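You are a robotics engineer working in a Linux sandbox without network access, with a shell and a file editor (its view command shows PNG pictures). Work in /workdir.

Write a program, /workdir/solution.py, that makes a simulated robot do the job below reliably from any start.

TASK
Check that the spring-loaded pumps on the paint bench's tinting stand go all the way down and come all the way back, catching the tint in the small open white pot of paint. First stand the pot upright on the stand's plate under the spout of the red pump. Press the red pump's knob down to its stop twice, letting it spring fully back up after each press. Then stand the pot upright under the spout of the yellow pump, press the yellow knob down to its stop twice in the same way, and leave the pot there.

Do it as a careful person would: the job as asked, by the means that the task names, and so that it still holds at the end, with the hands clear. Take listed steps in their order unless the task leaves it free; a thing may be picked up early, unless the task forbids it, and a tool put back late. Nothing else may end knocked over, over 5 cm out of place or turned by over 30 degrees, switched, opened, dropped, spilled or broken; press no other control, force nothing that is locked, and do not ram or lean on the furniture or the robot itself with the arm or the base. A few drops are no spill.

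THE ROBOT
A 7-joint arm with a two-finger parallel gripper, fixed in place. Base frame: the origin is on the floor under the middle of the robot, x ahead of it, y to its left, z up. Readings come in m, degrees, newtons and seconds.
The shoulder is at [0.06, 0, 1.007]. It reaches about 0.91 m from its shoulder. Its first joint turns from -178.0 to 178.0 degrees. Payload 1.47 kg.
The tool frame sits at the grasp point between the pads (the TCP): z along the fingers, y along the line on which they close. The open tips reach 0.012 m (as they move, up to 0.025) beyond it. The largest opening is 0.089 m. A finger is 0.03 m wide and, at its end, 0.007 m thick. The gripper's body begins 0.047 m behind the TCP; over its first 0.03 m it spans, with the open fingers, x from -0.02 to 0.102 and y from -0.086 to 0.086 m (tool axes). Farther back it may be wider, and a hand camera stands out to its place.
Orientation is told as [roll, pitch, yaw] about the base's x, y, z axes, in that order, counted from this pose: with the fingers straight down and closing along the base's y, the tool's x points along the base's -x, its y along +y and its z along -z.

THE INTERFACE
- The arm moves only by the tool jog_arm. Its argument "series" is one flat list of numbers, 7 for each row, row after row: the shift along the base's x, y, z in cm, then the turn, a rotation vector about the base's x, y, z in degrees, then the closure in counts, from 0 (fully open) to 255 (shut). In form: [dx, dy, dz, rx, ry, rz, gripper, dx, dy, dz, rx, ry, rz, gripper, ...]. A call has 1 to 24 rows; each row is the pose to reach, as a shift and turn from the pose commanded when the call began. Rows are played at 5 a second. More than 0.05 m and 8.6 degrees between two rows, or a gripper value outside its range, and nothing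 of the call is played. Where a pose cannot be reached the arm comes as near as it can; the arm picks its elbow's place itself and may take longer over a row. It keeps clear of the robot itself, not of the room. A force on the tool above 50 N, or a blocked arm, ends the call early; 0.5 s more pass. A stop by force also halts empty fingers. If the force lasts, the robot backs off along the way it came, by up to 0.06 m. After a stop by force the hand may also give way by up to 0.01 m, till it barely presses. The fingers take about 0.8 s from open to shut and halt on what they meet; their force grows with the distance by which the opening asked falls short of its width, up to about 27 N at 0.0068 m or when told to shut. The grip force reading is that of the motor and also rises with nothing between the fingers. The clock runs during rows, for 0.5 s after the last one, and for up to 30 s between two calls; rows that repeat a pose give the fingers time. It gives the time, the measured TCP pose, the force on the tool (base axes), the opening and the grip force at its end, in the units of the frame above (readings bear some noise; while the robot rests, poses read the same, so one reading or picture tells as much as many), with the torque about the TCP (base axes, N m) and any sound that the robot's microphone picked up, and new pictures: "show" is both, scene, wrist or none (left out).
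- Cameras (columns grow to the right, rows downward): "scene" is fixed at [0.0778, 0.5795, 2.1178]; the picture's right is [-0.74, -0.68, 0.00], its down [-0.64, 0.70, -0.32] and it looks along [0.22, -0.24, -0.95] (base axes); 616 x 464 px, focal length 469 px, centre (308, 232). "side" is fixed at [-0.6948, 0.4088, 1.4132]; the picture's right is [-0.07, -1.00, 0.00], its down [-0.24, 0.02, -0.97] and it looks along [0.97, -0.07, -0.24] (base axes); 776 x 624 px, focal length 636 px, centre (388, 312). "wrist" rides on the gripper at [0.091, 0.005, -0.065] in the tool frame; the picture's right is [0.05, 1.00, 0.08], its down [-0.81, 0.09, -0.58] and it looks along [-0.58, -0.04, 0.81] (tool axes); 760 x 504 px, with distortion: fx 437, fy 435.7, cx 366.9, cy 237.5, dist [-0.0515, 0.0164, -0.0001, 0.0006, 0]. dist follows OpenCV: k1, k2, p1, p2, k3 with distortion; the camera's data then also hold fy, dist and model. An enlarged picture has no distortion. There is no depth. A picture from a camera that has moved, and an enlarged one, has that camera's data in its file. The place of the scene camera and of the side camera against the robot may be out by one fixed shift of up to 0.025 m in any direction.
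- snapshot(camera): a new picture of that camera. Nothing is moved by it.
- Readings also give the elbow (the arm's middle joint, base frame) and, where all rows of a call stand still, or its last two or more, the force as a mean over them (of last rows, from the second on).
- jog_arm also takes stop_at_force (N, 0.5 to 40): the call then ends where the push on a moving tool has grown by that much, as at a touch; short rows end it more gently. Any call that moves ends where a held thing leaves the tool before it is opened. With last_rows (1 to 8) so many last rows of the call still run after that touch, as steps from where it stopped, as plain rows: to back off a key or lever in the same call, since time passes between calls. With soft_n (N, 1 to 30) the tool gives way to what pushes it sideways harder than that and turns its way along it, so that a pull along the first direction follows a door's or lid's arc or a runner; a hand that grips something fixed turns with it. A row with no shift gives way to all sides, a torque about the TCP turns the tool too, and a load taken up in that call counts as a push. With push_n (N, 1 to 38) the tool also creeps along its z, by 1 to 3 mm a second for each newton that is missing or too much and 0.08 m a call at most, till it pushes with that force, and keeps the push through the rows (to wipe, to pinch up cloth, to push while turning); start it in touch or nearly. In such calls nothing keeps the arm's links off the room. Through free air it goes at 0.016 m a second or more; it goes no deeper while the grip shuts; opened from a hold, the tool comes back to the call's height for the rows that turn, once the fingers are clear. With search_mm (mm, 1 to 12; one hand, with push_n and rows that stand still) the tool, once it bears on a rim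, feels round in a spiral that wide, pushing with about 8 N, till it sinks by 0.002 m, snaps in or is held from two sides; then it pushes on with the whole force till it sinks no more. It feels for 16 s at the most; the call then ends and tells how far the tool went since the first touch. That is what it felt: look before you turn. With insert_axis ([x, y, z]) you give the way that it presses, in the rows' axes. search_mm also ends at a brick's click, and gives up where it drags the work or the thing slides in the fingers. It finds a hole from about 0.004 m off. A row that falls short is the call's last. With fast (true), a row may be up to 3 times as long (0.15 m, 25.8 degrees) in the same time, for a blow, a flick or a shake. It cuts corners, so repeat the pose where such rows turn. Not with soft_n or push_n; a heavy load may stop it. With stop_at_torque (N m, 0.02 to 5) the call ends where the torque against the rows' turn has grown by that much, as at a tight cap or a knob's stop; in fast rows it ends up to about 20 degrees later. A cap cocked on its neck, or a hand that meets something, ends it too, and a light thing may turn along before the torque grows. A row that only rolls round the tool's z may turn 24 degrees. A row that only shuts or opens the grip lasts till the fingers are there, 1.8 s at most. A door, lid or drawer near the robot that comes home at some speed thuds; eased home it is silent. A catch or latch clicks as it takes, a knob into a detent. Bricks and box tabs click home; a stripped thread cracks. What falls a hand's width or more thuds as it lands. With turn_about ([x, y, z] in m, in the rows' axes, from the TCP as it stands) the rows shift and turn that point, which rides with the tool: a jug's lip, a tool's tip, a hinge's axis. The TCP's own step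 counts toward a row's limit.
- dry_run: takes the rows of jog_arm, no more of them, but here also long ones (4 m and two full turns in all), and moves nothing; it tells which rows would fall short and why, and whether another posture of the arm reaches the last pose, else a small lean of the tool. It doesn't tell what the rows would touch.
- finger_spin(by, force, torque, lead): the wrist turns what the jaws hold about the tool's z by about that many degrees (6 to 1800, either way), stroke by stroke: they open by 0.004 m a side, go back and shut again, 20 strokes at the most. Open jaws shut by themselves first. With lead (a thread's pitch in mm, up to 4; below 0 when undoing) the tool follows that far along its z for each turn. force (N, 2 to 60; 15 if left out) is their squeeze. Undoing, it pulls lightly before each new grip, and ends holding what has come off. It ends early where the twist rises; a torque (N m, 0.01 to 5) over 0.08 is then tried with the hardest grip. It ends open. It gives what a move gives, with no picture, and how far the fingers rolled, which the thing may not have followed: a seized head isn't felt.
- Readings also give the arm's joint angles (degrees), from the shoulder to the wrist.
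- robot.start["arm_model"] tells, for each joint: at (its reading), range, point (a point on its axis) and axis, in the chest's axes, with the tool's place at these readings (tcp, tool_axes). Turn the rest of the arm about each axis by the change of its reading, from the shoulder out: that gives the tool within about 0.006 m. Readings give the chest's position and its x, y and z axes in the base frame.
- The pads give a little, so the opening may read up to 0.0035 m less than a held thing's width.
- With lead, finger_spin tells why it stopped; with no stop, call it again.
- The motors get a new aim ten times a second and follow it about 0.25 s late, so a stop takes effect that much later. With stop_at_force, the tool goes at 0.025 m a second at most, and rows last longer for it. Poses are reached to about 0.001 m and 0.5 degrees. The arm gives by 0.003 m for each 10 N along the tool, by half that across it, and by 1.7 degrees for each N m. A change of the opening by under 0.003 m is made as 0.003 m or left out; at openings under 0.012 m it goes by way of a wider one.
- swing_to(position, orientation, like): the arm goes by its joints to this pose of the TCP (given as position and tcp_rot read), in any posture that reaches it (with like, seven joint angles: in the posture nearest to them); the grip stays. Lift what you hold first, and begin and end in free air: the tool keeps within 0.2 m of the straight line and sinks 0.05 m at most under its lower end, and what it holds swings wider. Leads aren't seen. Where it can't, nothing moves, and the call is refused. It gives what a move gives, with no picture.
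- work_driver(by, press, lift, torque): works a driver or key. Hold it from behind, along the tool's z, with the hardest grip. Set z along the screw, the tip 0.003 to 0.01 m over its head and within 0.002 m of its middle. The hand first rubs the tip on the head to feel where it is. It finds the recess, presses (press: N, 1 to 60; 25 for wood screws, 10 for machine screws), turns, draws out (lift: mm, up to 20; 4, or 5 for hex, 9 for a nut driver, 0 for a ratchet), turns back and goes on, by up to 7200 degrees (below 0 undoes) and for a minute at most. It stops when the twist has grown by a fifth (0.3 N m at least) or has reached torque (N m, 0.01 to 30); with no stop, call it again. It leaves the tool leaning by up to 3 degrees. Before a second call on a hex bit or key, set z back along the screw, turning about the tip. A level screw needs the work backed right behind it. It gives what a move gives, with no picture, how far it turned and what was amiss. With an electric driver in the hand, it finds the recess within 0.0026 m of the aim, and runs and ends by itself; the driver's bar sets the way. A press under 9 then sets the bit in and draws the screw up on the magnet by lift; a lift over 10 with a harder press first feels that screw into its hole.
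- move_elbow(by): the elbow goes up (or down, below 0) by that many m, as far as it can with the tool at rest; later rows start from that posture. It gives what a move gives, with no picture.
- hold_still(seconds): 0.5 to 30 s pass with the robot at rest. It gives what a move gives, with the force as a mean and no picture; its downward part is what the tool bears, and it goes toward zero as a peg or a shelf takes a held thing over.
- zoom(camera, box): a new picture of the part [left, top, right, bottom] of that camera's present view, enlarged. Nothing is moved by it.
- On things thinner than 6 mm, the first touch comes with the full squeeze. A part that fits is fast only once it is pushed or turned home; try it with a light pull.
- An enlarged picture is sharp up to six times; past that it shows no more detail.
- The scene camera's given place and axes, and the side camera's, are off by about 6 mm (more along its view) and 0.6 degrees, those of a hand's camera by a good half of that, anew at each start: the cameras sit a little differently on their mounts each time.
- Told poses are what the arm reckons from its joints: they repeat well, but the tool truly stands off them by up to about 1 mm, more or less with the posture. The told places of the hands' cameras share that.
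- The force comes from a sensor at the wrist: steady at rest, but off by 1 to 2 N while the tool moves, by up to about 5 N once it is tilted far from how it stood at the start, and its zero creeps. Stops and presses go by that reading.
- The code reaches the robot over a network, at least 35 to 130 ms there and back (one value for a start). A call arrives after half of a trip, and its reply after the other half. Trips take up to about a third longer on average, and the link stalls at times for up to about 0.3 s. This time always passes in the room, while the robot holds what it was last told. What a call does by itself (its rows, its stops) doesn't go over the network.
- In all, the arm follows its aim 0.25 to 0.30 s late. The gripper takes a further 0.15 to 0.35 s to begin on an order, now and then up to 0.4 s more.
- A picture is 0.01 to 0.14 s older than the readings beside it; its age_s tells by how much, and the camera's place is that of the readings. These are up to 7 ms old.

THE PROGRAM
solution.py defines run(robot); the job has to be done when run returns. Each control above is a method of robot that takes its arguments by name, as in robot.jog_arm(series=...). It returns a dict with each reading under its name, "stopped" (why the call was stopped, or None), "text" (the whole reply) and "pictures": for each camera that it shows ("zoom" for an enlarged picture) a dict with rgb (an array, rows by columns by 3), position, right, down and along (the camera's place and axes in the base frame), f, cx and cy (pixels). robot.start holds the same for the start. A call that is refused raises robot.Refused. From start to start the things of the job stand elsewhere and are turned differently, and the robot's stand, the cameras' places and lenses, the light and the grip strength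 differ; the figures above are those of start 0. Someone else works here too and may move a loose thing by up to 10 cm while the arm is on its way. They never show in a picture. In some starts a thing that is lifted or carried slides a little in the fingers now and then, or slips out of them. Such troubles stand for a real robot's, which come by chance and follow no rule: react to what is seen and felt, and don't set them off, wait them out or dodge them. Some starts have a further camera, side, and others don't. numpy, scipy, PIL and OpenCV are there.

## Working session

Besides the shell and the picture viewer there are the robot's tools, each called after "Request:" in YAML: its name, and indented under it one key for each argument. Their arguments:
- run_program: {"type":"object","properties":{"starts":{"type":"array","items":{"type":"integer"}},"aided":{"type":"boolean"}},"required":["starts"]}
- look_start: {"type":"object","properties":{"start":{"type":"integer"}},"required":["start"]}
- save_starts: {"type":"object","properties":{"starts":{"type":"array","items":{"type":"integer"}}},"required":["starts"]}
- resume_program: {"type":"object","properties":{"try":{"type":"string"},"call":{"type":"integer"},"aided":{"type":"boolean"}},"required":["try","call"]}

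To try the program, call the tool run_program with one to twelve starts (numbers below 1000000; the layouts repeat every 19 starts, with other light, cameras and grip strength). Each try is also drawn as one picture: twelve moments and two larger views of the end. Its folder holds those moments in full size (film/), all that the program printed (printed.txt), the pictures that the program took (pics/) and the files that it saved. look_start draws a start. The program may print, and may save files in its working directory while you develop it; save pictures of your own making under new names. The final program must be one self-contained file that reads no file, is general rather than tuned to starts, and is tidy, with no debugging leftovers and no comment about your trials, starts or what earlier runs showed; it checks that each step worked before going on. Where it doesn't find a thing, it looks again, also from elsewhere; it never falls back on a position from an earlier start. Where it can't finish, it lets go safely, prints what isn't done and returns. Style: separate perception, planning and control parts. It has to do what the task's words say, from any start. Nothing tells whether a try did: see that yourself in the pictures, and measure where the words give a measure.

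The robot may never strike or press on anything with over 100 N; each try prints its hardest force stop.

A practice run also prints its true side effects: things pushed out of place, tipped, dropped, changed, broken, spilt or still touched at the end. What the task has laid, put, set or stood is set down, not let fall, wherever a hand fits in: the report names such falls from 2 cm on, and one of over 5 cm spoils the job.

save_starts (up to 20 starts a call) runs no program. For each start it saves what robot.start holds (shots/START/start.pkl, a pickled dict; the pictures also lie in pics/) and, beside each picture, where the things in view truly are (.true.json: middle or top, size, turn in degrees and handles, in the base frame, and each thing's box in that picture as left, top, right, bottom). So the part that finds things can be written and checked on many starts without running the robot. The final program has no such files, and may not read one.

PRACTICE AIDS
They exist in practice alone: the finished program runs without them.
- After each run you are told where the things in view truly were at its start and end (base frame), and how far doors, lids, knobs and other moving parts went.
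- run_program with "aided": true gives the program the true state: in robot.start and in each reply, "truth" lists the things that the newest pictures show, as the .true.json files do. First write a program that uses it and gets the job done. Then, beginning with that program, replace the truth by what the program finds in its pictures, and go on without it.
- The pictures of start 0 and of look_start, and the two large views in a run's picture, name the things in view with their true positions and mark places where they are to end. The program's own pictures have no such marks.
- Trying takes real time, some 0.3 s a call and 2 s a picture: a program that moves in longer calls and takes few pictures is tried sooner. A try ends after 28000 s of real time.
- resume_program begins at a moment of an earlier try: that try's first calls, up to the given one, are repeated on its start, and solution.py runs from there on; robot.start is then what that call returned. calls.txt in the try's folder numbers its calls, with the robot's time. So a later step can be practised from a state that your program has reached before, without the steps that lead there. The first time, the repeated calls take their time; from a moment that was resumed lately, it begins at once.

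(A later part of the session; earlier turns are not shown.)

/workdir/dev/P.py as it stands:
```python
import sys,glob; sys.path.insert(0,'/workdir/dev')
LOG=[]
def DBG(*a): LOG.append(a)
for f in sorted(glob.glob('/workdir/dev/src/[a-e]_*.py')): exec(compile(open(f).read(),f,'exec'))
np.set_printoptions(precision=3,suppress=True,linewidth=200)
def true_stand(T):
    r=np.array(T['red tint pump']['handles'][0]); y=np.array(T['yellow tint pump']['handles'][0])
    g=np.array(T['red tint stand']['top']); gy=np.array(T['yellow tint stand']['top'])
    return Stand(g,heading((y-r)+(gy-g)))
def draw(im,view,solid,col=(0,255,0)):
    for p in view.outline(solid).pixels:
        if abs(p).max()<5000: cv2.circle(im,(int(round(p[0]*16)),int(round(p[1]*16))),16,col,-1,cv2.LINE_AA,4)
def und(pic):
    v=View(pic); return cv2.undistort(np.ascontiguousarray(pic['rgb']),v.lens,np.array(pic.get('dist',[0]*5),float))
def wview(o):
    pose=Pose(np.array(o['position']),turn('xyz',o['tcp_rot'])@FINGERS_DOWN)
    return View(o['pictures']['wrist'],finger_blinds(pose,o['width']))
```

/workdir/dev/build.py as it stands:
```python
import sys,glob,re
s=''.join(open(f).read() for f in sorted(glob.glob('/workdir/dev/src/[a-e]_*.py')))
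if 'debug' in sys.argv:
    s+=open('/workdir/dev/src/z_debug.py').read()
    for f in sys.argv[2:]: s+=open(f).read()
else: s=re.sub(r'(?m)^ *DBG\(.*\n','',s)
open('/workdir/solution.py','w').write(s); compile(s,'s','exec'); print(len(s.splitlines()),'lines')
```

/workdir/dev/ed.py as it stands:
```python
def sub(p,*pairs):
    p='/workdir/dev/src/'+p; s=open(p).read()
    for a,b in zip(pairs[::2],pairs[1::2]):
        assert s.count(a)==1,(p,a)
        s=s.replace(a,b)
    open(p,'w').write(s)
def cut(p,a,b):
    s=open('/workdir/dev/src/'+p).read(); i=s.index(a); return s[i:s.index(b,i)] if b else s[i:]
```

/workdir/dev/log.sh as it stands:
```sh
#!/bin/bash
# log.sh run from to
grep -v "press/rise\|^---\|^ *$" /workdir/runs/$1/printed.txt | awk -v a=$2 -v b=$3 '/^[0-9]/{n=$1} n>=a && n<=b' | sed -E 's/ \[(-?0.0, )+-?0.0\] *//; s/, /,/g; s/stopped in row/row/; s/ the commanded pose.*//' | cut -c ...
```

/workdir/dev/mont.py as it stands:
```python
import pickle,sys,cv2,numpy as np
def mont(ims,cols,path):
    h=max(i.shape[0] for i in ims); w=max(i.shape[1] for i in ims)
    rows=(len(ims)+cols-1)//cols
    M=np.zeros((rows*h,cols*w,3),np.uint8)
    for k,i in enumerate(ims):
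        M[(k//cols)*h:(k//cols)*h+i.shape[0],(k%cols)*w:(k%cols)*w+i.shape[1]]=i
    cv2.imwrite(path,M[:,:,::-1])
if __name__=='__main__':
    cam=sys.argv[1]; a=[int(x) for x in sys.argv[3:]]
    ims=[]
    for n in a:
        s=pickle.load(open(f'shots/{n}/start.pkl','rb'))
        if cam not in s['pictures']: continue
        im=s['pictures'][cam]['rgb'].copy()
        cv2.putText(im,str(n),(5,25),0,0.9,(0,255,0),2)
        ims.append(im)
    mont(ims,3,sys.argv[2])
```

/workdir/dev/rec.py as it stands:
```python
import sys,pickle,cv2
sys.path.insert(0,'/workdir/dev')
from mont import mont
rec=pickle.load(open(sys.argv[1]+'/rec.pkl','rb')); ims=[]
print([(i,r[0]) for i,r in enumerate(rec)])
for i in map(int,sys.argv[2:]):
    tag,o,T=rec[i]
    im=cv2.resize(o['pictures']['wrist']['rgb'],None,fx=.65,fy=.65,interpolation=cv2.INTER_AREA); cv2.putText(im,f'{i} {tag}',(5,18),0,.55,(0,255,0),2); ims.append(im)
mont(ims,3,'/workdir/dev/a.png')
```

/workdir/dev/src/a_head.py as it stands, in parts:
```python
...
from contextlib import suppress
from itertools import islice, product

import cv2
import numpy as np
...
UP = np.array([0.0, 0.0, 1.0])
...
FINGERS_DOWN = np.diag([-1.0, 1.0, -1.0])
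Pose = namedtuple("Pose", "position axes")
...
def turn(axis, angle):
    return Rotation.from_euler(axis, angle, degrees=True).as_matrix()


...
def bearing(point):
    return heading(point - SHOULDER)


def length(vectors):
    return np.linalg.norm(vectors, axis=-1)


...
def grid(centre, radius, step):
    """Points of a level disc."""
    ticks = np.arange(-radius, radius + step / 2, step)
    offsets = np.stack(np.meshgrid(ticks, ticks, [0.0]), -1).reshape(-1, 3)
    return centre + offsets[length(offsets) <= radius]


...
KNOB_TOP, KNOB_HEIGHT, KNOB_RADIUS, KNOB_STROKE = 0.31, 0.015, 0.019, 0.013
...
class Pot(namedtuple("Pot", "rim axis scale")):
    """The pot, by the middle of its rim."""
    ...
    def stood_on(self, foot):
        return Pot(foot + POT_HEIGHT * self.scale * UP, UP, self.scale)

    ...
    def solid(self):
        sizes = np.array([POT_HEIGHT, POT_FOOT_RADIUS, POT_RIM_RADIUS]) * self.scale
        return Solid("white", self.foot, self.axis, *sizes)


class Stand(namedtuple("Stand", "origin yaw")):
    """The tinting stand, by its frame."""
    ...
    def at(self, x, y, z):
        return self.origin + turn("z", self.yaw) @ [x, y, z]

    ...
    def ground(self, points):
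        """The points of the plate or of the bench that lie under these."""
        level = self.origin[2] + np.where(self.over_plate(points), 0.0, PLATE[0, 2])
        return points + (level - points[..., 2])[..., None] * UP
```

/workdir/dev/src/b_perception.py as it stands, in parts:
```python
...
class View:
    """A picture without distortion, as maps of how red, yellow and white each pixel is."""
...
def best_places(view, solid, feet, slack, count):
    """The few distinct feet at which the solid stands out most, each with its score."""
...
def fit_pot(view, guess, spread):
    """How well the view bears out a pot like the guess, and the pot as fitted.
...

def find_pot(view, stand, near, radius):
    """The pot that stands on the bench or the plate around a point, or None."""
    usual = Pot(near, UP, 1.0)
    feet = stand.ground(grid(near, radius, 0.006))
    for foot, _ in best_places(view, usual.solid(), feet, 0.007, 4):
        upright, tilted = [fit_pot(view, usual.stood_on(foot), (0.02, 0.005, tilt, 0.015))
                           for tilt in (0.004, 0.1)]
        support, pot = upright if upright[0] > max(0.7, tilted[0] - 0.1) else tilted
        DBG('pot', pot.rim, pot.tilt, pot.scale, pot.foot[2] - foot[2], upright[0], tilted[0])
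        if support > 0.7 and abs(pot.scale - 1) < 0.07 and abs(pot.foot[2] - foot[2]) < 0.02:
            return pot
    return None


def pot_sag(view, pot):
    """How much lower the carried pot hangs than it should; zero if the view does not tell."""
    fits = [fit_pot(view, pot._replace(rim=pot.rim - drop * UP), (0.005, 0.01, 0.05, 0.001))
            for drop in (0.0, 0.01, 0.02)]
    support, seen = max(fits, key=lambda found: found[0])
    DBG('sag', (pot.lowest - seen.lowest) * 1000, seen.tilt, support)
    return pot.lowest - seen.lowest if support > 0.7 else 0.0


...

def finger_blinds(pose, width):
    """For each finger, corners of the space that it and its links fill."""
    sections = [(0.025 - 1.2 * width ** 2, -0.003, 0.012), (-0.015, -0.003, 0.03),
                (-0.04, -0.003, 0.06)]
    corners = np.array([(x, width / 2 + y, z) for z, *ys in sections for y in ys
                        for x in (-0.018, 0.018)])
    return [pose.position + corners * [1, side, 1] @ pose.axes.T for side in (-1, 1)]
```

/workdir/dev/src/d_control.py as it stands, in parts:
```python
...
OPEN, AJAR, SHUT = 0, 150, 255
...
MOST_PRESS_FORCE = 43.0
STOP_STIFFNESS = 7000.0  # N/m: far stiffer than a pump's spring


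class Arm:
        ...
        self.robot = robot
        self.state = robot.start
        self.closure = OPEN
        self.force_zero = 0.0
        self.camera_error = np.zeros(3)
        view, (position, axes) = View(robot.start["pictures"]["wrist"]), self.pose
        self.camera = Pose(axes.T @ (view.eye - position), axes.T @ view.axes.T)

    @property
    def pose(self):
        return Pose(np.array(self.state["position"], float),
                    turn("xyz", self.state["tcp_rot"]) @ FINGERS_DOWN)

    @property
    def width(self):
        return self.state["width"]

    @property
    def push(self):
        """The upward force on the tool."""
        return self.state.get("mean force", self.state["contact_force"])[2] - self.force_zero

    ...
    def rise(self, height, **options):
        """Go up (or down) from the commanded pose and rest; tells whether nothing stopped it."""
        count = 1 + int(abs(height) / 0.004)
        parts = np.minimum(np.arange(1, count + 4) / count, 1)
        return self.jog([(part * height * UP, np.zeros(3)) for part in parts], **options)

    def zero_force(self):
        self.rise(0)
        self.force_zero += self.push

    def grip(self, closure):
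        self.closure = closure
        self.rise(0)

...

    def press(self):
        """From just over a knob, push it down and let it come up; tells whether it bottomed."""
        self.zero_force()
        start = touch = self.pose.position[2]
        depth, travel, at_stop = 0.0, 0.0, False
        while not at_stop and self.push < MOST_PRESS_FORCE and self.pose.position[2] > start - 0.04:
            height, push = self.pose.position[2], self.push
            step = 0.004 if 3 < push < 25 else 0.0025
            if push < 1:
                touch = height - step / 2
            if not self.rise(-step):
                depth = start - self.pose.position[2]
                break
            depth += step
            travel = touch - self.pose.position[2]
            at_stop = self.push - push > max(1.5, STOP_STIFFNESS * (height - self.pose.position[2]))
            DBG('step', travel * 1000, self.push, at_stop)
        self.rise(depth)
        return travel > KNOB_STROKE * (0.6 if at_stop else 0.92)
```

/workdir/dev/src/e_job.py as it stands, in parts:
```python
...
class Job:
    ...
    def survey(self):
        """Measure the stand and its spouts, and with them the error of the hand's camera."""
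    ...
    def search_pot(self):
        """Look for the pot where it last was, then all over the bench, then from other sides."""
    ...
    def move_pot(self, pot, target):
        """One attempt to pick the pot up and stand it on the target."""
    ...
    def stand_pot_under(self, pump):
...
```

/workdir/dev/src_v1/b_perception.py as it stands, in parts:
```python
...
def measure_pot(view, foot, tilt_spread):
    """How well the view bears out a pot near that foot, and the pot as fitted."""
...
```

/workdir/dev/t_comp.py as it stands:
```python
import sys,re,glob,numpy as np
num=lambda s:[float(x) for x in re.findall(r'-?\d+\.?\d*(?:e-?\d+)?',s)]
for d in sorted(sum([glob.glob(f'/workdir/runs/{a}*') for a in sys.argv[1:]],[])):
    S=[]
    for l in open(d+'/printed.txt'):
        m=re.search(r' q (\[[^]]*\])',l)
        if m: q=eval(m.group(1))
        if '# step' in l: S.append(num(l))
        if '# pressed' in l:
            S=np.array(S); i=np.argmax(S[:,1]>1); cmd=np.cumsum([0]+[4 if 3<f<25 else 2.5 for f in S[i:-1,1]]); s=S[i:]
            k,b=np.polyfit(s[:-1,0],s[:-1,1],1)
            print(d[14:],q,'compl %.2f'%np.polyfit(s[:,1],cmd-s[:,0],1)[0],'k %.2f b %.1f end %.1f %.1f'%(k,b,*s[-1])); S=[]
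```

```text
truly, at the start (base frame, m): tinting pot middle [0.391, 0.36, 0.927], turned -128.0 degrees; red tint stand top [0.523, 0.028, 0.896], turned -92.0 degrees; red tint pump middle [0.635, 0.024, 1.187], slid to -0.0 (shut 0.0, open 0.013); yellow tint stand top [0.516, -0.142, 0.896], turned -92.0 degrees; yellow tint pump middle [0.629, -0.146, 1.187], slid to -0.0 (shut 0.0, open 0.013); black tint pump middle [0.623, -0.316, 1.187], slid to -0.0 (shut 0.0, open 0.013)
truly, at the end (base frame, m): tinting pot middle [0.516, -0.144, 0.942], turned 157.0 degrees; red tint stand top [0.523, 0.028, 0.896], turned -92.0 degrees; red tint pump middle [0.635, 0.024, 1.187], slid to -0.0 (shut 0.0, open 0.013); yellow tint stand top [0.516, -0.142, 0.896], turned -92.0 degrees; yellow tint pump middle [0.629, -0.146, 1.187], slid to -0.0 (shut 0.0, open 0.013); black tint pump middle [0.623, -0.316, 1.187], slid to -0.0 (shut 0.0, open 0.013)
truly, parts that move: red tint pump slides from 0 (shut) to 13 (open) mm: -0 at the start, -0 to 13 on the way, -0 at the end; yellow tint pump slides from 0 (shut) to 13 (open) mm: -0 at the start, -0 to 13 on the way, -0 at the end; black tint pump slides from 0 (shut) to 13 (open) mm: -0 at the start, -0 to -0 on the way, -0 at the end
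1.3043] F [0.3, -1.1, 1.2] T [0.12, 0.16, 0.12] w 0.0 q [32, -46, -20, 112, -25, 70, -76] pot [0.516, -0.144, 0.942] 0 [-0.0, -0.0, -0.0] 
210 inspect/look/rise 365.8 [0.4309, -0.0625, 1.3043] F [0.31, -1.21, 1.31] T [0.15, 0.17, 0.14] w 0.0 q [32, -46, -20, 112, -25, 70, -76] pot [0.516, -0.144, 0.942] 0 [-0.0, -0.0, -0.0] 
   # pot [ 0.5186 -0.1442  0.9861] 0.083 1.0 -0.0 0.989 0.989
   # knob [0.5215 0.0297 0.898  0.0007] 0.973
Done: both pumps went down to their stops and came back twice.
                                                                                                                                                                                                                                                                                                                                                                                                                                                                                                                                                                                                                                                                                                                                                                                                                                                                                                                                                                                                                                                                                                                                                                                                                                                                                                                                                                                                                                                                                                                                                                                                                                                                                                                                                                                                                                                                                                                                                                              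                                                                                                  .

start 561571: the program ran to its end; ended at 409 s after 226 calls; force stops 0; side effects: none; picture: runs/017_start561571/film.png
truly, at the start (base frame, m): tinting pot middle [0.406, 0.492, 0.935], turned 104.0 degrees; red tint stand top [0.526, 0.06, 0.905], turned -96.0 degrees; red tint pump middle [0.637, 0.048, 1.195], slid to -0.0 (shut 0.0, open 0.013); yellow tint stand top [0.508, -0.109, 0.905], turned -96.0 degrees; yellow tint pump middle [0.62, -0.121, 1.195], slid to -0.0 (shut 0.0, open 0.013); black tint pump middle [0.602, -0.29, 1.195], slid to -0.0 (shut 0.0, open 0.013)
truly, at the end (base frame, m): tinting pot middle [0.505, -0.11, 0.95], turned 39.0 degrees; red tint stand top [0.526, 0.06, 0.905], turned -96.0 degrees; red tint pump middle [0.637, 0.048, 1.195], slid to -0.0 (shut 0.0, open 0.013); yellow tint stand top [0.508, -0.109, 0.905], turned -96.0 degrees; yellow tint pump middle [0.62, -0.121, 1.195], slid to -0.0 (shut 0.0, open 0.013); black tint pump middle [0.602, -0.29, 1.195], slid to -0.0 (shut 0.0, open 0.013)
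truly, parts that move: red tint pump slides from 0 (shut) to 13 (open) mm: -0 at the start, -0 to 13 on the way, -0 at the end; yellow tint pump slides from 0 (shut) to 13 (open) mm: -0 at the start, -0 to 13 on the way, -0 at the end; black tint pump slides from 0 (shut) to 13 (open) mm: -0 at the start, -0 to -0 on the way, -0 at the end; counting scale article dial turns from 0 (shut) to 120 (open) degrees: 0 at the start, 0 to 0 on the way, 0 at the end
 1.2841] F [0.1, 0.6, 2.3] T [-0.02, 0.24, -0.05] w 0.0 q [23, -48, -7, 120, -22, 69, -67] pot [0.505, -0.11, 0.95] 0 [-0.0, -0.0, -0.0, 0.0] 
226 inspect/look/rise 409.0 [0.4026, 0.0019, 1.2841] F [0.18, 0.6, 2.16] T [-0.02, 0.24, -0.06] w 0.0 q [23, -48, -7, 120, -22, 69, -67] pot [0.505, -0.11, 0.95] 0 [-0.0, -0.0, -0.0, 0.0] 
   # pot [ 0.5012 -0.1104  0.9966] 0.065 1.0 0.0 1.0 1.0
   # knob [0.5201 0.0615 0.9072 0.0005] 0.959
Done: both pumps went down to their stops and came back twice.
                                                                                                                                                                                                                                                                                                                                                                                                                                                                                                                                                                                                                                                                                                                                                                                                                                                                                                                                                                                                                                                                                                                                                                                                                                                                                                                                                                                                                                                                                               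                                                                                                                                                                                                                                                                                                                                                                                                                                                                                                                                                                                 .

start 589920: the program ran to its end; ended at 361 s after 216 calls; force stops 0; side effects: none; picture: runs/017_start589920/film.png
truly, at the start (base frame, m): tinting pot middle [0.571, -0.149, 0.92], turned 62.0 degrees; red tint stand top [0.412, -0.335, 0.89], turned -135.0 degrees; red tint pump middle [0.491, -0.415, 1.18], slid to -0.0 (shut 0.0, open 0.013); yellow tint stand top [0.291, -0.455, 0.89], turned -135.0 degrees; yellow tint pump middle [0.371, -0.535, 1.18], slid to -0.0 (shut 0.0, open 0.013)
truly, at the end (base frame, m): tinting pot middle [0.289, -0.453, 0.935], turned 12.0 degrees; red tint stand top [0.412, -0.335, 0.89], turned -135.0 degrees; red tint pump middle [0.491, -0.415, 1.18], slid to -0.0 (shut 0.0, open 0.013); yellow tint stand top [0.291, -0.455, 0.89], turned -135.0 degrees; yellow tint pump middle [0.371, -0.535, 1.18], slid to -0.0 (shut 0.0, open 0.013); black tint pump middle [0.25, -0.655, 1.18], slid to -0.0 (shut 0.0, open 0.013)
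truly, parts that move: red tint pump slides from 0 (shut) to 13 (open) mm: -0 at the start, -0 to 13 on the way, -0 at the end; yellow tint pump slides from 0 (shut) to 13 (open) mm: -0 at the start, -0 to 13 on the way, -0 at the end; black tint pump slides from 0 (shut) to 13 (open) mm: -0 at the start, -0 to -0 on the way, -0 at the end
[0.2, -0.4, -0.4] T [0.03, 0.01, -0.01] w 0.0 q [-21, -44, -20, 116, -18, 64, -84] pot [0.289, -0.453, 0.935] 0 [-0.0, -0.0, -0.0] 
216 inspect/look/rise 360.9 [0.2749, -0.3218, 1.2844] F [0.13, -0.39, -0.39] T [0.03, -0.01, 0.01] w 0.0 q [-21, -44, -20, 115, -18, 64, -84] pot [0.289, -0.453, 0.935] 0 [-0.0, -0.0, -0.0] 
   # pot [ 0.2912 -0.4537  0.9793] 0.102 0.998 -0.001 1.0 1.0
   # knob [ 0.4127 -0.3313  0.8924  0.0013] 0.938
Done: both pumps went down to their stops and came back twice.
                                                                                                                                                                                                                                                                                                                                                                                                                                                                                                                                                                                                                                                                                                                                                                                                                                                                                                                                                                                                                                                                                                                                                                                                                                                                                                                                                                                                                                                                                                                                                                                                                       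                                                                                                                                                                                                                                                                                                                                                                                                                                                         .

start 813133: the program ran to its end; ended at 388 s after 255 calls; force stops 0; side effects: none; picture: runs/017_start813133/film.png
truly, at the start (base frame, m): tinting pot middle [0.453, -0.121, 0.93], turned 134.0 degrees; red tint stand top [0.474, -0.337, 0.9], turned -136.0 degrees; red tint pump middle [0.552, -0.418, 1.19], slid to -0.0 (shut 0.0, open 0.013); yellow tint stand top [0.351, -0.454, 0.9], turned -136.0 degrees; yellow tint pump middle [0.429, -0.536, 1.19], slid to -0.0 (shut 0.0, open 0.013)
truly, at the end (base frame, m): tinting pot middle [0.349, -0.454, 0.945], turned 89.0 degrees; red tint stand top [0.474, -0.337, 0.9], turned -136.0 degrees; red tint pump middle [0.552, -0.418, 1.19], slid to -0.0 (shut 0.0, open 0.013); yellow tint stand top [0.351, -0.454, 0.9], turned -136.0 degrees; yellow tint pump middle [0.429, -0.536, 1.19], slid to -0.0 (shut 0.0, open 0.013); black tint pump middle [0.305, -0.653, 1.19], slid to -0.0 (shut 0.0, open 0.013)
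truly, parts that move: red tint pump slides from 0 (shut) to 13 (open) mm: -0 at the start, -0 to 13 on the way, -0 at the end; yellow tint pump slides from 0 (shut) to 13 (open) mm: -0 at the start, -0 to 13 on the way, -0 at the end; black tint pump slides from 0 (shut) to 13 (open) mm: -0 at the start, -0 to -0 on the way, -0 at the end
35, 1.2917] F [0.5, -0.9, -0.3] T [0.09, 0.02, 0.01] w 0.0 q [-53, -35, 0, 112, 5, 60, -98] pot [0.349, -0.454, 0.945] 0 [-0.0, -0.0, -0.0] 
255 inspect/look/rise 387.7 [0.3169, -0.3237, 1.2915] F [0.48, -1.04, -0.42] T [0.11, 0.01, 0.03] w 0.0 q [-53, -35, 0, 112, 5, 60, -98] pot [0.349, -0.454, 0.945] 0 [-0.0, -0.0, -0.0] 
   # pot [ 0.3507 -0.4553  0.9894] 0.08 1.001 0.0 1.0 1.0
   # knob [ 0.4751 -0.3339  0.9015  0.0012] 0.942
Done: both pumps went down to their stops and came back twice.
                                                                                                                                                                                                                                                                                                                                                                                                                                                                                                                                                                                                                                                                                                                                                                                                                                                                                                                                                                                                                                                                                                                                                                                                                                                                                                                                                                                                                                                                                                                                                                                                                       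                                                                                                                                                                                                                                                                                                                                                                                                                                                         .

start 474592: the program ran to its end; ended at 339 s after 227 calls; force stops 0; side effects: none; picture: runs/017_start474592/film.png
truly, at the start (base frame, m): tinting pot middle [0.361, -0.258, 0.92], turned -104.0 degrees; red tint stand top [0.414, -0.399, 0.89], turned -139.0 degrees; red tint pump middle [0.488, -0.483, 1.18], slid to -0.0 (shut 0.0, open 0.013); yellow tint stand top [0.286, -0.511, 0.89], turned -139.0 degrees; yellow tint pump middle [0.36, -0.595, 1.18], slid to -0.0 (shut 0.0, open 0.013)
truly, at the end (base frame, m): tinting pot middle [0.284, -0.507, 0.935], turned -128.0 degrees; red tint stand top [0.414, -0.399, 0.89], turned -139.0 degrees; red tint pump middle [0.488, -0.483, 1.18], slid to -0.0 (shut 0.0, open 0.013); yellow tint stand top [0.286, -0.511, 0.89], turned -139.0 degrees; yellow tint pump middle [0.36, -0.595, 1.18], slid to -0.0 (shut 0.0, open 0.013); black tint pump middle [0.232, -0.707, 1.18], slid to -0.0 (shut 0.0, open 0.013)
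truly, parts that move: red tint pump slides from 0 (shut) to 13 (open) mm: -0 at the start, -0 to 13 on the way, -0 at the end; yellow tint pump slides from 0 (shut) to 13 (open) mm: -0 at the start, -0 to 13 on the way, -0 at the end; black tint pump slides from 0 (shut) to 13 (open) mm: -0 at the start, -0 to -0 on the way, -0 at the end
] F [-0.4, -0.5, 0.0] T [0.0, -0.07, 0.07] w 0.0 q [81, 33, -162, 109, 33, 67, -125] pot [0.284, -0.507, 0.935] 0 [-0.0, -0.0, -0.0] 
227 inspect/look/rise 339.5 [0.2601, -0.3849, 1.2877] F [-0.23, -0.46, -0.09] T [-0.03, -0.04, 0.04] w 0.0 q [81, 33, -162, 109, 33, 67, -125] pot [0.284, -0.507, 0.935] 0 [-0.0, -0.0, -0.0] 
   # pot [ 0.2851 -0.5074  0.9787] 0.116 1.001 0.0 1.0 1.0
   # knob [ 0.4127 -0.3951  0.8908  0.0007] 0.957
Done: both pumps went down to their stops and came back twice.
                                                                                                                                                                                                                                                                                                                                                                                                                                                                                                                                                                                                                                                                                                                                                                                                                                                                                                                                                                                                                                                                                                                                                                                                                                                                                                                                                                                                                                                                                                                                                                                                                       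                                                                                                                                                                                                                                                                                                                                                                                                                                                         .

start 984154: the program ran to its end; ended at 398 s after 227 calls; force stops 0; side effects: none; picture: runs/017_start984154/film.png
truly, at the start (base frame, m): tinting pot middle [0.497, -0.208, 0.917], turned 179.0 degrees; red tint stand top [0.358, -0.352, 0.887], turned -139.0 degrees; red tint pump middle [0.432, -0.436, 1.177], slid to -0.0 (shut 0.0, open 0.013); yellow tint stand top [0.23, -0.464, 0.887], turned -139.0 degrees; yellow tint pump middle [0.304, -0.548, 1.177], slid to -0.0 (shut 0.0, open 0.013)
truly, at the end (base frame, m): tinting pot middle [0.229, -0.465, 0.932], turned 128.0 degrees; red tint stand top [0.358, -0.352, 0.887], turned -139.0 degrees; red tint pump middle [0.432, -0.436, 1.177], slid to -0.0 (shut 0.0, open 0.013); yellow tint stand top [0.23, -0.464, 0.887], turned -139.0 degrees; yellow tint pump middle [0.304, -0.548, 1.177], slid to -0.0 (shut 0.0, open 0.013); black tint pump middle [0.176, -0.66, 1.177], slid to -0.0 (shut 0.0, open 0.013)
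truly, parts that move: red tint pump slides from 0 (shut) to 13 (open) mm: -0 at the start, -0 to 13 on the way, -0 at the end; yellow tint pump slides from 0 (shut) to 13 (open) mm: -0 at the start, -0 to 13 on the way, -0 at the end; black tint pump slides from 0 (shut) to 13 (open) mm: -0 at the start, -0 to -0 on the way, -0 at the end
] F [-0.4, -0.3, -0.3] T [0.02, -0.07, 0.07] w 0.0 q [-26, -45, -25, 112, -17, 67, -92] pot [0.229, -0.465, 0.932] 0 [-0.0, -0.0, -0.0] 
227 inspect/look/rise 397.7 [0.2011, -0.3602, 1.2947] F [-0.61, 0.0, -0.19] T [0.01, -0.1, 0.09] w 0.0 q [-26, -45, -25, 112, -17, 67, -92] pot [0.229, -0.465, 0.932] 0 [-0.0, -0.0, -0.0] 
   # pot [ 0.2284 -0.4664  0.9761] 0.066 1.001 0.0 1.0 1.0
   # knob [ 0.3572 -0.3515  0.8852 -0.0002] 0.904
Done: both pumps went down to their stops and came back twice.
                                                                                                                                                                                                                                                                                                                                                                                                                                                                                                                                                                                                                                                                                                                                                                                                                                                                                                                                                                                                                                                                                                                                                                                                                                                                                                                                                                                                                                                                                                                                                                                                                       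                                                                                                                                                                                                                                                                                                                                                                                                                                                         .
```

```bash
cd /workdir; python dev/summ.py 017
```

```text
== 017_start474592 L10 Done standerr [-1. -2. -2.] -0.0 | sp 1/0.52 | sp 1/0.49 | stand 0.81 0.80 0.92 0.87 | pot n12 sup 0.93 | sag -1..1 tilt 2 sup 0.94 | knob 0.2 0.3 0.3 1.0 0.8 0.7 sup 0.94
   12.1mm 19N -105/66 TT | 14.2mm 22N -102/67 TT | 13.2mm 29N -100/68 TT | 14.1mm 28N -100/68 TT maxq [119  69 162 158  84 125 152] braces 7
== 017_start169195 L0 Done standerr [-1.  0.  0.] -0.3 | sp 1/0.65 | sp 1/0.65 | stand 0.80 0.79 0.93 0.86 | pot n12 sup 0.82 | sag -0..1 tilt 2 sup 0.69 | knob 0.3 0.3 0.4 1.0 1.0 1.0 sup 0.95
   12.9mm 27N 87/73 TT | 12.4mm 31N 86/74 TT | 12.8mm 28N 86/72 TT | 12.9mm 28N 91/72 TT maxq [ 73  58  91 157  47 123 149] braces 8
== 017_start589920 L8 Done standerr [-2.  0.  0.] -0.4 | sp 2/0.77 | sp 0/0.64 | stand 0.78 0.76 0.90 0.86 | pot n12 sup 0.94 | sag 0..1 tilt 3 sup 0.87 | knob 0.8 0.8 0.8 1.0 1.3 1.3 sup 0.92
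   13.1mm 29N -85/74 TT | 12.8mm 25N -83/73 TT | 13.7mm 23N -81/67 TT | 12.9mm 24N -78/68 TT maxq [ 62  68  85 149  71 124 148] braces 8
== 017_start710620 L1 Done standerr [ 0. -1. -1.] 0.3 | sp 2/0.70 | sp 1/0.60 | stand 0.80 0.76 0.87 0.91 | pot n12 sup 0.90 | sag -1..2 tilt 2 sup 0.82 | knob 0.3 0.4 0.4 0.8 0.7 0.8 sup 0.93
   14.3mm 32N -82/71 TT | 12.2mm 32N -79/72 TT | 12.2mm 26N -80/69 TT | 12.6mm 25N -79/69 TT maxq [ 52  61  82 152  64 125 162] braces 8
== 017_start949436 L6 Done standerr [-1.  0.  0.] 0.0 | sp 1/0.74 | sp 2/0.62 | stand 0.83 0.81 0.87 0.89 | pot n12 sup 0.94 | sag -0..3 tilt 3 sup 0.88 | knob 0.3 0.3 0.3 0.5 0.5 0.7 sup 0.95
   12.2mm 26N -69/72 TT | 12.6mm 27N -87/70 TT | 12.2mm 25N -87/67 TT | 12.1mm 28N -84/67 TT maxq [ 80  61  87 151  64 130 146] braces 8
== 017_start80465 L0 Done standerr [-1. -3.  0.] 0.2 | sp 3/0.63 | sp 1/0.55 | stand 0.79 0.78 0.88 0.95 | pot n24 sup 0.52 | sag -0..4 tilt 3 sup 0.73 | knob 0.2 0.3 0.3 0.4 0.4 0.5 sup 0.91
   13.4mm 27N 89/73 TT | 13.4mm 27N 85/74 TT | 13.2mm 27N 86/73 TT | 12.9mm 27N 90/73 TT maxq [ 76  61  90 158  46 123 149] braces 8
== 017_start813133 L9 Done standerr [-2.  1. -1.] -0.1 | sp 1/0.61 | sp 1/0.53 | stand 0.84 0.81 0.91 0.86 | pot n14 sup 0.99 | sag -2..29 tilt 2 sup 0.90 | knob 0.7 0.6 0.7 1.1 1.0 1.2 sup 0.94
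   12.1mm 23N 73/71 TT | 12.6mm 23N 74/72 TT | 13.6mm 27N 73/71 TT | 13.6mm 26N 76/70 TT maxq [103  61  76 161  54 132 150] braces 8
    ! 26 move_pot/carry/move 52.0 [0.4216, -0.1462, 1.0025] F [0.8, -0.1, -0.3] w 0.0025 q [-23, -39, 5, 158, -18, 28, -136] pot [0.46, -0.123, 0.93] 0 [-0.0, -0.0, -0.0] STOP stopped in row 9: the held thing left the tool; the commanded pose is now the measured one
    !    # SLID 0.029 0.08 0.009 0.003 [-0. -0.  0.]
== 017_start319507 L3 Done standerr [-0.  1.  0.] 0.4 | sp 1/0.70 | sp 1/0.74 | stand 0.87 0.81 0.90 0.89 | pot n14 sup 0.94 | sag -4..9 tilt 2 sup 0.74 | knob 0.4 0.4 0.4 0.8 0.8 0.7 sup 0.95
   13.2mm 30N -67/75 TT | 13.8mm 31N -79/75 TT | 12.7mm 23N -80/72 TT | 12.3mm 23N -76/73 TT maxq [ 87  66 111 143  72 124 152] braces 7
    !    # SLID 0.009 -3.29 0.009 0.008 [-0. -0.  0.]
== 017_start561571 L7 Done standerr [ 1. -5.  2.] 0.1 | sp 1/0.43 | sp 1/0.59 | stand 0.83 0.84 0.92 0.92 | pot n12 sup 0.83 | sag -2..3 tilt 4 sup 0.47 | knob 0.2 0.3 0.3 0.5 0.3 0.5 sup 0.96
   13.2mm 32N -76/71 TT | 12.8mm 32N -89/69 TT | 12.1mm 29N -88/71 TT | 13.6mm 30N -85/72 TT maxq [ 80  60  89 152  62 129 144] braces 8
== 017_start148713 L0 Done standerr [-2. -3. -1.] -0.4 | sp 2/0.63 | sp 1/0.60 | stand 0.80 0.79 0.89 0.83 | pot n14 sup 0.81 | sag -1..9 tilt 6 sup 0.79 | knob 0.9 0.8 0.9 0.9 0.9 1.1 sup 0.96
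   12.4mm 30N 88/74 TT | 12.4mm 28N 67/75 TT | 13.8mm 30N 85/74 TT | 13.6mm 30N 88/74 TT maxq [ 73  59  88 158  42 123 149] braces 7
    !    # SLID 0.009 -3.17 0.008 0.007 [-0. -0.  0.]
== 017_start618816 L5 Done standerr [1. 0. 1.] 0.2 | sp 1/0.72 | sp 1/0.60 | stand 0.81 0.81 0.87 0.81 | pot n13 sup 0.95 | sag -1..2 tilt 3 sup 0.87 | knob 0.4 0.3 0.3 0.8 0.8 0.8 0.9 sup 0.90
   12.1mm 21N -87/66 TT | 12.3mm 23N -95/66 TT | 12.6mm 33N -72/71 TT | -0.9mm 3N -76/63 TF | 12.8mm 33N -79/71 TT maxq [ 52  75  95 148  73 123 155] braces 10
== 017_start984154 L11 Done standerr [ 1. -0. -1.] 0.2 | sp 1/0.62 | sp 1/0.61 | stand 0.84 0.81 0.86 0.81 | pot n14 sup 0.97 | sag -0..12 tilt 2 sup 0.71 | knob -0.0 -0.4 -0.4 0.1 -0.0 -0.2 sup 0.88
   13.2mm 33N -91/75 TT | 12.6mm 34N -90/75 TT | 12.2mm 26N -70/67 TT | 14.6mm 26N -73/67 TT maxq [ 51  78  91 150  78 123 156] braces 7
    !    # SLID 0.012 -3.23 0.009 0.007 [-0. -0.  0.]
```

```bash
cd /workdir; dev/log.sh 017_start80465 12 48 170 | grep -v "/move " | sed -E 's/ F \[[^]]*\] T \[[^]]*\]//; s/ q \[[^]]*\]//' | head -40; python dev/rec.py runs/017_start80465 5 6 7 8 9 10 >/dev/null; python dev/t_comp.py 017 | awk '{printf "%.1f ", $(NF-1)+$(NF-3)/$(NF-5)}'
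```

```text
13 survey/look/rise 25.8 [0.261,0.259,1.3601] w 0.0888 pot [0.033,0.553,0.927] 0
   # stand [  0.3272   0.3753   0.9026 -43.7195] 0.953
   # merged [0.3187 0.3745 0.8972] -43.819 [-0.0001  0.0085  0.0047]
   # spout [0.001 0.003 0.   ] 0.245 0.63
   # spout [0.    0.001 0.   ] 0.193 0.546
14 stand_pot_under/grip/rise 28.3 [0.261,0.259,1.3601] w 0.036 pot [0.033,0.553,0.927] 0
17 search_pot/look/rise 34.0 [0.0479,0.3428,1.144] w 0.036 pot [0.033,0.553,0.927] 0
   # pot [0.0326 0.552  0.9722] 0.123 0.999 0.0 0.93 0.925
20 close_in/look/rise 38.7 [0.0637,0.518,1.0138] w 0.036 pot [0.033,0.553,0.927] 0
   # pot [0.0274 0.5688 0.9687] 1.991 0.999 -0.003 0.572 0.599
23 search_pot/look/rise 43.2 [-0.0218,0.42,1.1438] w 0.036 pot [0.033,0.553,0.927] 0
   # pot [0.0325 0.5526 0.9717] 0.037 0.999 -0.0 0.982 0.983
26 close_in/look/rise 47.8 [0.0634,0.5182,1.0137] w 0.036 pot [0.033,0.553,0.927] 0
   # pot [0.0267 0.5717 0.9691] 3.43 0.999 -0.003 0.524 0.618
29 search_pot/look/rise 52.4 [-0.0215,0.4205,1.1431] F [0.06,-0.01,-0.03] Tw 0.036 pot [0.033,0.553,0.927] 0 [-0.0,-0.0,-0.0] 
   # pot [0.0324 0.5527 0.9718] 0.068 1.0 -0.0 1.0 0.983
32 close_in/look/rise 57.0 [0.0635,0.5183,1.0138] w 0.036 pot [0.033,0.553,0.927] 0
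   # pot [0.0267 0.5727 0.9694] 3.937 0.999 -0.002 0.554 0.598
35 search_pot/look/rise 61.6 [-0.0218,0.4207,1.1432] w 0.036 pot [0.033,0.553,0.927] 0
   # pot [0.0328 0.5525 0.9719] 0.069 1.0 -0.0 0.991 0.983
38 close_in/look/rise 66.2 [0.0638,0.5179,1.0136] w 0.036 pot [0.033,0.553,0.927] 0
   # pot [0.0272 0.57   0.9684] 1.894 0.999 -0.004 0.593 0.592
41 search_pot/look/rise 70.7 [-0.0217,0.4203,1.144] w 0.036 pot [0.033,0.553,0.927] 0
   # pot [0.0327 0.5523 0.9718] 0.059 1.0 -0.0 1.0 0.983
44 close_in/look/rise 75.2 [0.0632,0.518,1.0136] w 0.036 pot [0.033,0.553,0.927] 0
   # pot [0.0271 0.569  0.969 ] 2.047 0.999 -0.003 0.616 0.602
47 search_pot/look/rise 79.7 [-0.021,0.4206,1.1432] w 0.036 pot [0.033,0.553,0.927] 0
   # pot [0.0326 0.5525 0.972 ] 0.056 1.0 -0.0 0.982 0.983
14.1 13.8 13.9 14.2 13.8 14.1 13.7 14.2 13.7 14.1 13.8 13.6 13.9 13.6 14.4 14.5 14.2 14.3 14.0 14.0 13.6 13.8 14.2 13.7 13.9 14.1 14.3 Traceback (most recent call last):
  File "/workdir/dev/t_comp.py", line 11, in <module>
    k,b=np.polyfit(s[:-1,0],s[:-1,1],1)
        ~~~~~~~~~~^^^^^^^^^^^^^^^^^^^^^
    raise TypeError("expected non-empty vector for x")
TypeError: expected non-empty vector for x
```

View /workdir/dev/a.png

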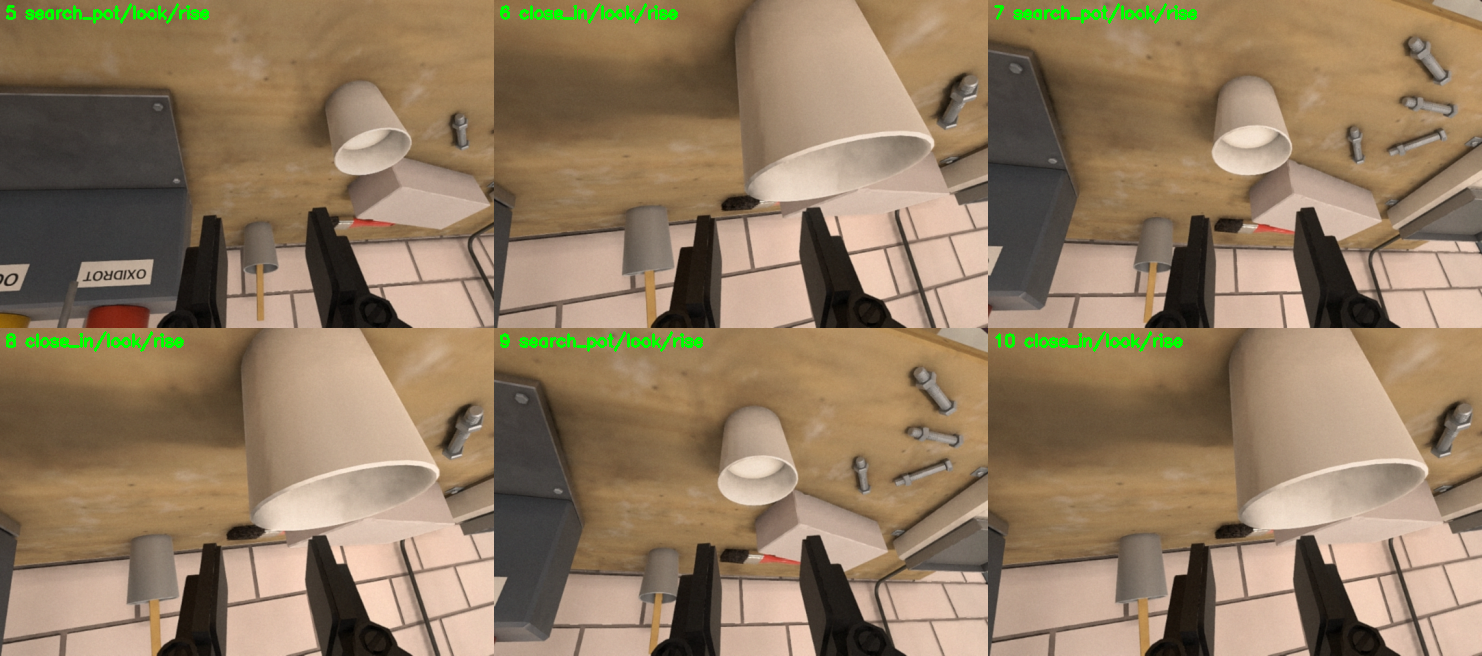

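```bash
cd /workdir/dev; python - <<'E'
from ed import *
sub('b_perception.py',cut('b_perception.py','def find_pot','def pot_sag'),'''def measure_pot(view, foot):
    """Like fit_pot for a pot that stands near that foot: upright, unless it clearly is not."""
    guess = Pot(foot, UP, 1.0).stood_on(foot)
    upright, tilted = [fit_pot(view, guess, (0.02, 0.005, tilt, 0.015)) for tilt in (0.004, 0.1)]
    support, pot = upright if upright[0] > tilted[0] - 0.1 else tilted
    plausible = abs(pot.scale - 1) < 0.07 and abs(pot.foot[2] - foot[2]) < 0.02
    return support * plausible, pot


def find_pot(view, stand, near, radius):
    """The pot that stands on the bench or the plate around a point, or None."""
    feet = stand.ground(grid(near, radius, 0.006))
    likely = [foot for foot, _ in best_places(view, Pot(near, UP, 1.0).solid(), feet, 0.007, 4)]
    support, pot = max((measure_pot(view, foot) for foot in (near, *likely)), key=itemgetter(0))
    DBG('pot', pot.rim, pot.tilt, pot.scale, support, 0)
    return pot if support > 0.7 else None


''','key=lambda found: found[0]','key=itemgetter(0)')
sub('a_head.py','from itertools import islice, product\n','from itertools import islice, product\nfrom operator import itemgetter\n')
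E
cat > t_pot.py <<'E'
import sys,pickle,glob,re
from P import *
from multiprocessing import Pool
num=lambda s:[float(x) for x in re.findall(r'-?\d+\.?\d*(?:e-?\d+)?',s)]
def load(d):
    m=[num(l) for l in open(d+'/printed.txt') if '# merged' in l][0]
    st=Stand(np.array(m[:3]),m[3])
    for i,(tag,o,T) in enumerate(pickle.load(open(d+'/rec.pkl','rb'))):
        if 'look' in tag and 'tinting pot' in T and T['tinting pot']['tilt']<3:
            pose=Pose(np.array(o['position']),turn('xyz',o['tcp_rot'])@FINGERS_DOWN)
            yield i,tag.split('/')[0],lambda:View(o['pictures']['wrist'],finger_blinds(pose,o['width']),np.array(m[4:7])),st,st.ground(np.array(T['tinting pot']['centre']))
def one(d):
    rng=np.random.default_rng(0); out=[]
    for i,tag,v,st,foot in load(d):
        if tag not in('close_in','search_pot'): continue
        v=v()
        for off in ((.003,.015,.03,.06) if tag=='close_in' else (.1,)):
            near=st.ground(foot+turn('z',rng.uniform(0,360))@[off,0,0]); LOG.clear()
            p=find_pot(v,st,near,.025 if tag=='close_in' else .3)
            out.append((d[14:],i,tag,off,LOG[-1][-2],length((LOG[-1][1]-foot)[:2])*1000,LOG[-1][2]))
    return out
if __name__=='__main__':
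    R=sum(Pool(4).map(one,sorted(sum([glob.glob(f'/workdir/runs/{a}*') for a in sys.argv[1:]],[]))),[])
    for key in sorted({r[2:4] for r in R}):
        r=[x for x in R if x[2:4]==key]; good=[x[4] for x in r if x[5]<6]; bad=[x[4] for x in r if x[5]>=6]
        print(key,len(r),'good',len(good),np.sort(good)[:4],'bad',len(bad),np.sort(bad)[::-1][:6],'tilt',max(x[6] for x in r if x[4]>.7) if max(x[4] for x in r)>.7 else '')
    for x in R:
        if x[5]>=6 and x[4]>.7: print(x[:4],np.array(x[4:]))
E
nproc; OMP_NUM_THREADS=1 python t_pot.py 010 011 014 017
```

```text
2
('close_in', 0.003) 70 good 70 [0.796 0.816 0.833 0.838] bad 0 [] tilt 0.1374949557906682
('close_in', 0.015) 70 good 70 [0.796 0.816 0.833 0.838] bad 0 [] tilt 0.13641337037775966
('close_in', 0.03) 70 good 56 [0.686 0.84  0.851 0.855] bad 14 [0.717 0.703 0.681 0.665 0.632 0.626] tilt 1.3373776767960714
('close_in', 0.06) 70 good 0 [] bad 70 [0.62  0.585 0.568 0.566 0.548 0.49 ] tilt 
('search_pot', 0.1) 127 good 126 [0.85  0.856 0.875 0.875] bad 1 [0.026] tilt 0.12283820228792262
('010_start12', 12, 'close_in', 0.03) [0.703 6.217 0.075]
('017_start80465', 36, 'close_in', 0.03) [ 0.717 12.565  0.145]
```

```bash
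cd /workdir/dev; python - <<'E'
from ed import *
sub('d_control.py',cut('d_control.py','    def press',None),'''    def press(self):
        """From just over a knob, push it down and let it come up; tells whether it bottomed."""
        self.zero_force()
        start = self.height
        trace, depth = [(start, 0.0)], 0.0
        while not stop_felt(trace) and self.push < MOST_PRESS_FORCE and self.height > start - 0.04:
            step = 0.004 if 3 < self.push < 25 else 0.0025
            if not self.rise(-step):
                depth = start - self.height
                break
            depth += step
            trace.append((self.height, self.push))
            DBG('step', stroke_felt(trace) * 1000, self.push, stop_felt(trace))
        self.rise(depth)
        return stroke_felt(trace) > KNOB_STROKE * (0.6 if stop_felt(trace) else 0.92)

''','STOP_STIFFNESS = 7000.0  # N/m: far stiffer than a pump\'s spring\n','',
'''    @property
    def width(self):''','''    @property
    def height(self):
        return self.state["position"][2]

    @property
    def width(self):''')
sub('b_perception.py','def finger_blinds','''def stop_felt(trace):
    """Whether the last newtons of a press (rows of height and push) gained no more depth."""
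    heights, pushes = np.transpose(trace)
    return ((pushes < pushes[-1] - 4) & (heights < heights[-1] + 0.0006)).any()


def stroke_felt(trace):
    """How far a press went on after it met the knob's spring."""
    heights, pushes = np.transpose(trace)
    free = np.flatnonzero(pushes < 1)[-1]
    return heights[free:free + 2].mean() - heights[-1]


def finger_blinds''')
E
cat > x_rec.py <<'E'


def _run(robot):
    job=Job(robot); arm=job.arm
    job.scene.maps={k:v*0 for k,v in job.scene.maps.items()}
    job.survey(); st=job.stand; arm.grip(AJAR)
    for a in (0,-40):
        print('TEST wrong place',a)
        pot=job.search_pot()
        job.move_pot(pot._replace(rim=pot.rim+turn('z',bearing(pot.rim)-30+a)@[.09,0,0]),job.targets['red'])
    for x,y in ((-.105,-.02),(0.02,-.125),(-.085,-.095)):
        print('TEST edge',x,y)
        job.move_pot(job.search_pot(),st.at(x,y,0))
        print('TEST recover')
        job.stand_pot_under('red')
    print('Done')
E
cd ..; python dev/build.py debug dev/x_rec.py
```

```text
972 lines
```

Request:
run_program:
  starts: [2,16]
  aided: true

```text
start 2: the program ran to its end; ended at 448 s after 261 calls; force stops 0; side effects: the hand isn't clear of tint pot; picture: runs/018_start2/film.png
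truly, at the start (base frame, m): tinting pot middle [0.13, 0.518, 0.917], turned -151.0 degrees; red tint stand top [0.305, 0.422, 0.887], turned -42.0 degrees; red tint pump middle [0.381, 0.506, 1.177], slid to -0.0 (shut 0.0, open 0.013); yellow tint stand top [0.432, 0.308, 0.887], turned -42.0 degrees; yellow tint pump middle [0.507, 0.392, 1.177], slid to -0.0 (shut 0.0, open 0.013); black tint pump middle [0.633, 0.278, 1.177], slid to -0.0 (shut 0.0, open 0.013)
truly, at the end (base frame, m): tinting pot middle [0.172, 0.393, 0.927], turned -147.0 degrees; red tint stand top [0.305, 0.422, 0.887], turned -42.0 degrees; red tint pump middle [0.381, 0.506, 1.177], slid to -0.0 (shut 0.0, open 0.013); yellow tint stand top [0.432, 0.308, 0.887], turned -42.0 degrees; yellow tint pump middle [0.507, 0.392, 1.177], slid to -0.0 (shut 0.0, open 0.013); brush tin middle [0.247, 0.684, 0.922], turned -39.0 degrees; paint stirrer middle [0.267, 0.709, 0.971], turned -39.0 degrees
truly, parts that move: red tint pump slides from 0 (shut) to 13 (open) mm: -0 at the start, -0 to -0 on the way, -0 at the end; yellow tint pump slides from 0 (shut) to 13 (open) mm: -0 at the start, -0 to -0 on the way, -0 at the end; black tint pump slides from 0 (shut) to 13 (open) mm: -0 at the start, -0 to -0 on the way, -0 at the end
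72, 0.393, 0.927] 21 [-0.0, -0.0, -0.0] 
   # pot [0.1845 0.4003 0.9727] 6.726 1.0 0.517 0
Traceback (most recent call last):
  File "solution.py", line 953, in run
    try: _run(r)
         ~~~~^^^
  File "solution.py", line 971, in _run
    job.stand_pot_under('red')
    ~~~~~~~~~~~~~~~~~~~^^^^^^^
  File "solution.py", line 874, in stand_pot_under
    raise Unfinished(f"the pot could not be stood under the {pump} spout")
<run_path>.Unfinished: the pot could not be stood under the red spout

                                                                                                                                                                                                                                                                                                                                                                                                                                                                                                                                                                                                                                                                                                                                                                                                                                                                                                                                                                                                                                                                                                                                                                                                                                                                                                                                                                                                                                                                                                                                                                                                                                                                                                                                                                                                                                                                                                                                                                              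                                                                                                  .

start 16: the program ran to its end; ended at 254 s after 145 calls; force stops 0; side effects: the hand isn't clear of tint pot; picture: runs/018_start16/film.png
truly, at the start (base frame, m): tinting pot middle [0.614, -0.025, 0.92], turned -179.0 degrees; red tint stand top [0.498, -0.29, 0.89], turned -131.0 degrees; red tint pump middle [0.583, -0.364, 1.18], slid to -0.0 (shut 0.0, open 0.013); yellow tint stand top [0.386, -0.417, 0.89], turned -131.0 degrees; yellow tint pump middle [0.47, -0.492, 1.18], slid to -0.0 (shut 0.0, open 0.013)
truly, at the end (base frame, m): tinting pot middle [0.557, -0.187, 0.929], turned 159.0 degrees; red tint stand top [0.498, -0.29, 0.89], turned -131.0 degrees; red tint pump middle [0.583, -0.364, 1.18], slid to -0.0 (shut 0.0, open 0.013); yellow tint stand top [0.386, -0.417, 0.89], turned -131.0 degrees; yellow tint pump middle [0.47, -0.492, 1.18], slid to -0.0 (shut 0.0, open 0.013); sand-lime brick middle [0.897, -0.007, 0.911], turned 39.0 degrees; brush tin middle [0.917, -0.35, 0.925], turned -132.0 degrees; hex bolt middle [0.825, 0.107, 0.885], turned -116.0 degrees
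truly, parts that move: red tint pump slides from 0 (shut) to 13 (open) mm: -0 at the start, -0 to -0 on the way, -0 at the end; yellow tint pump slides from 0 (shut) to 13 (open) mm: -0 at the start, -0 to -0 on the way, -0 at the end; black tint pump slides from 0 (shut) to 13 (open) mm: -0 at the start, -0 to -0 on the way, -0 at the end
-0.187, 0.929] 17 [-0.0, -0.0, -0.0] 
   # pot [ 0.5541 -0.1924  0.9738] 4.0 0.999 0.466 0
Traceback (most recent call last):
  File "solution.py", line 953, in run
    try: _run(r)
         ~~~~^^^
  File "solution.py", line 971, in _run
    job.stand_pot_under('red')
    ~~~~~~~~~~~~~~~~~~~^^^^^^^
  File "solution.py", line 874, in stand_pot_under
    raise Unfinished(f"the pot could not be stood under the {pump} spout")
<run_path>.Unfinished: the pot could not be stood under the red spout

                                                                                                                                                                                                                                                                                                                                                                                                                                                                                                                                                                                                                                                                                                                                                                                                                                                                                                                                                                                                                                                                                                                                                                                                                                                                                                                                                                                                                                                                                                                                                                                                                       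                                                                                                                                                                                                                                                                                                                                                                                                                                                         .
```

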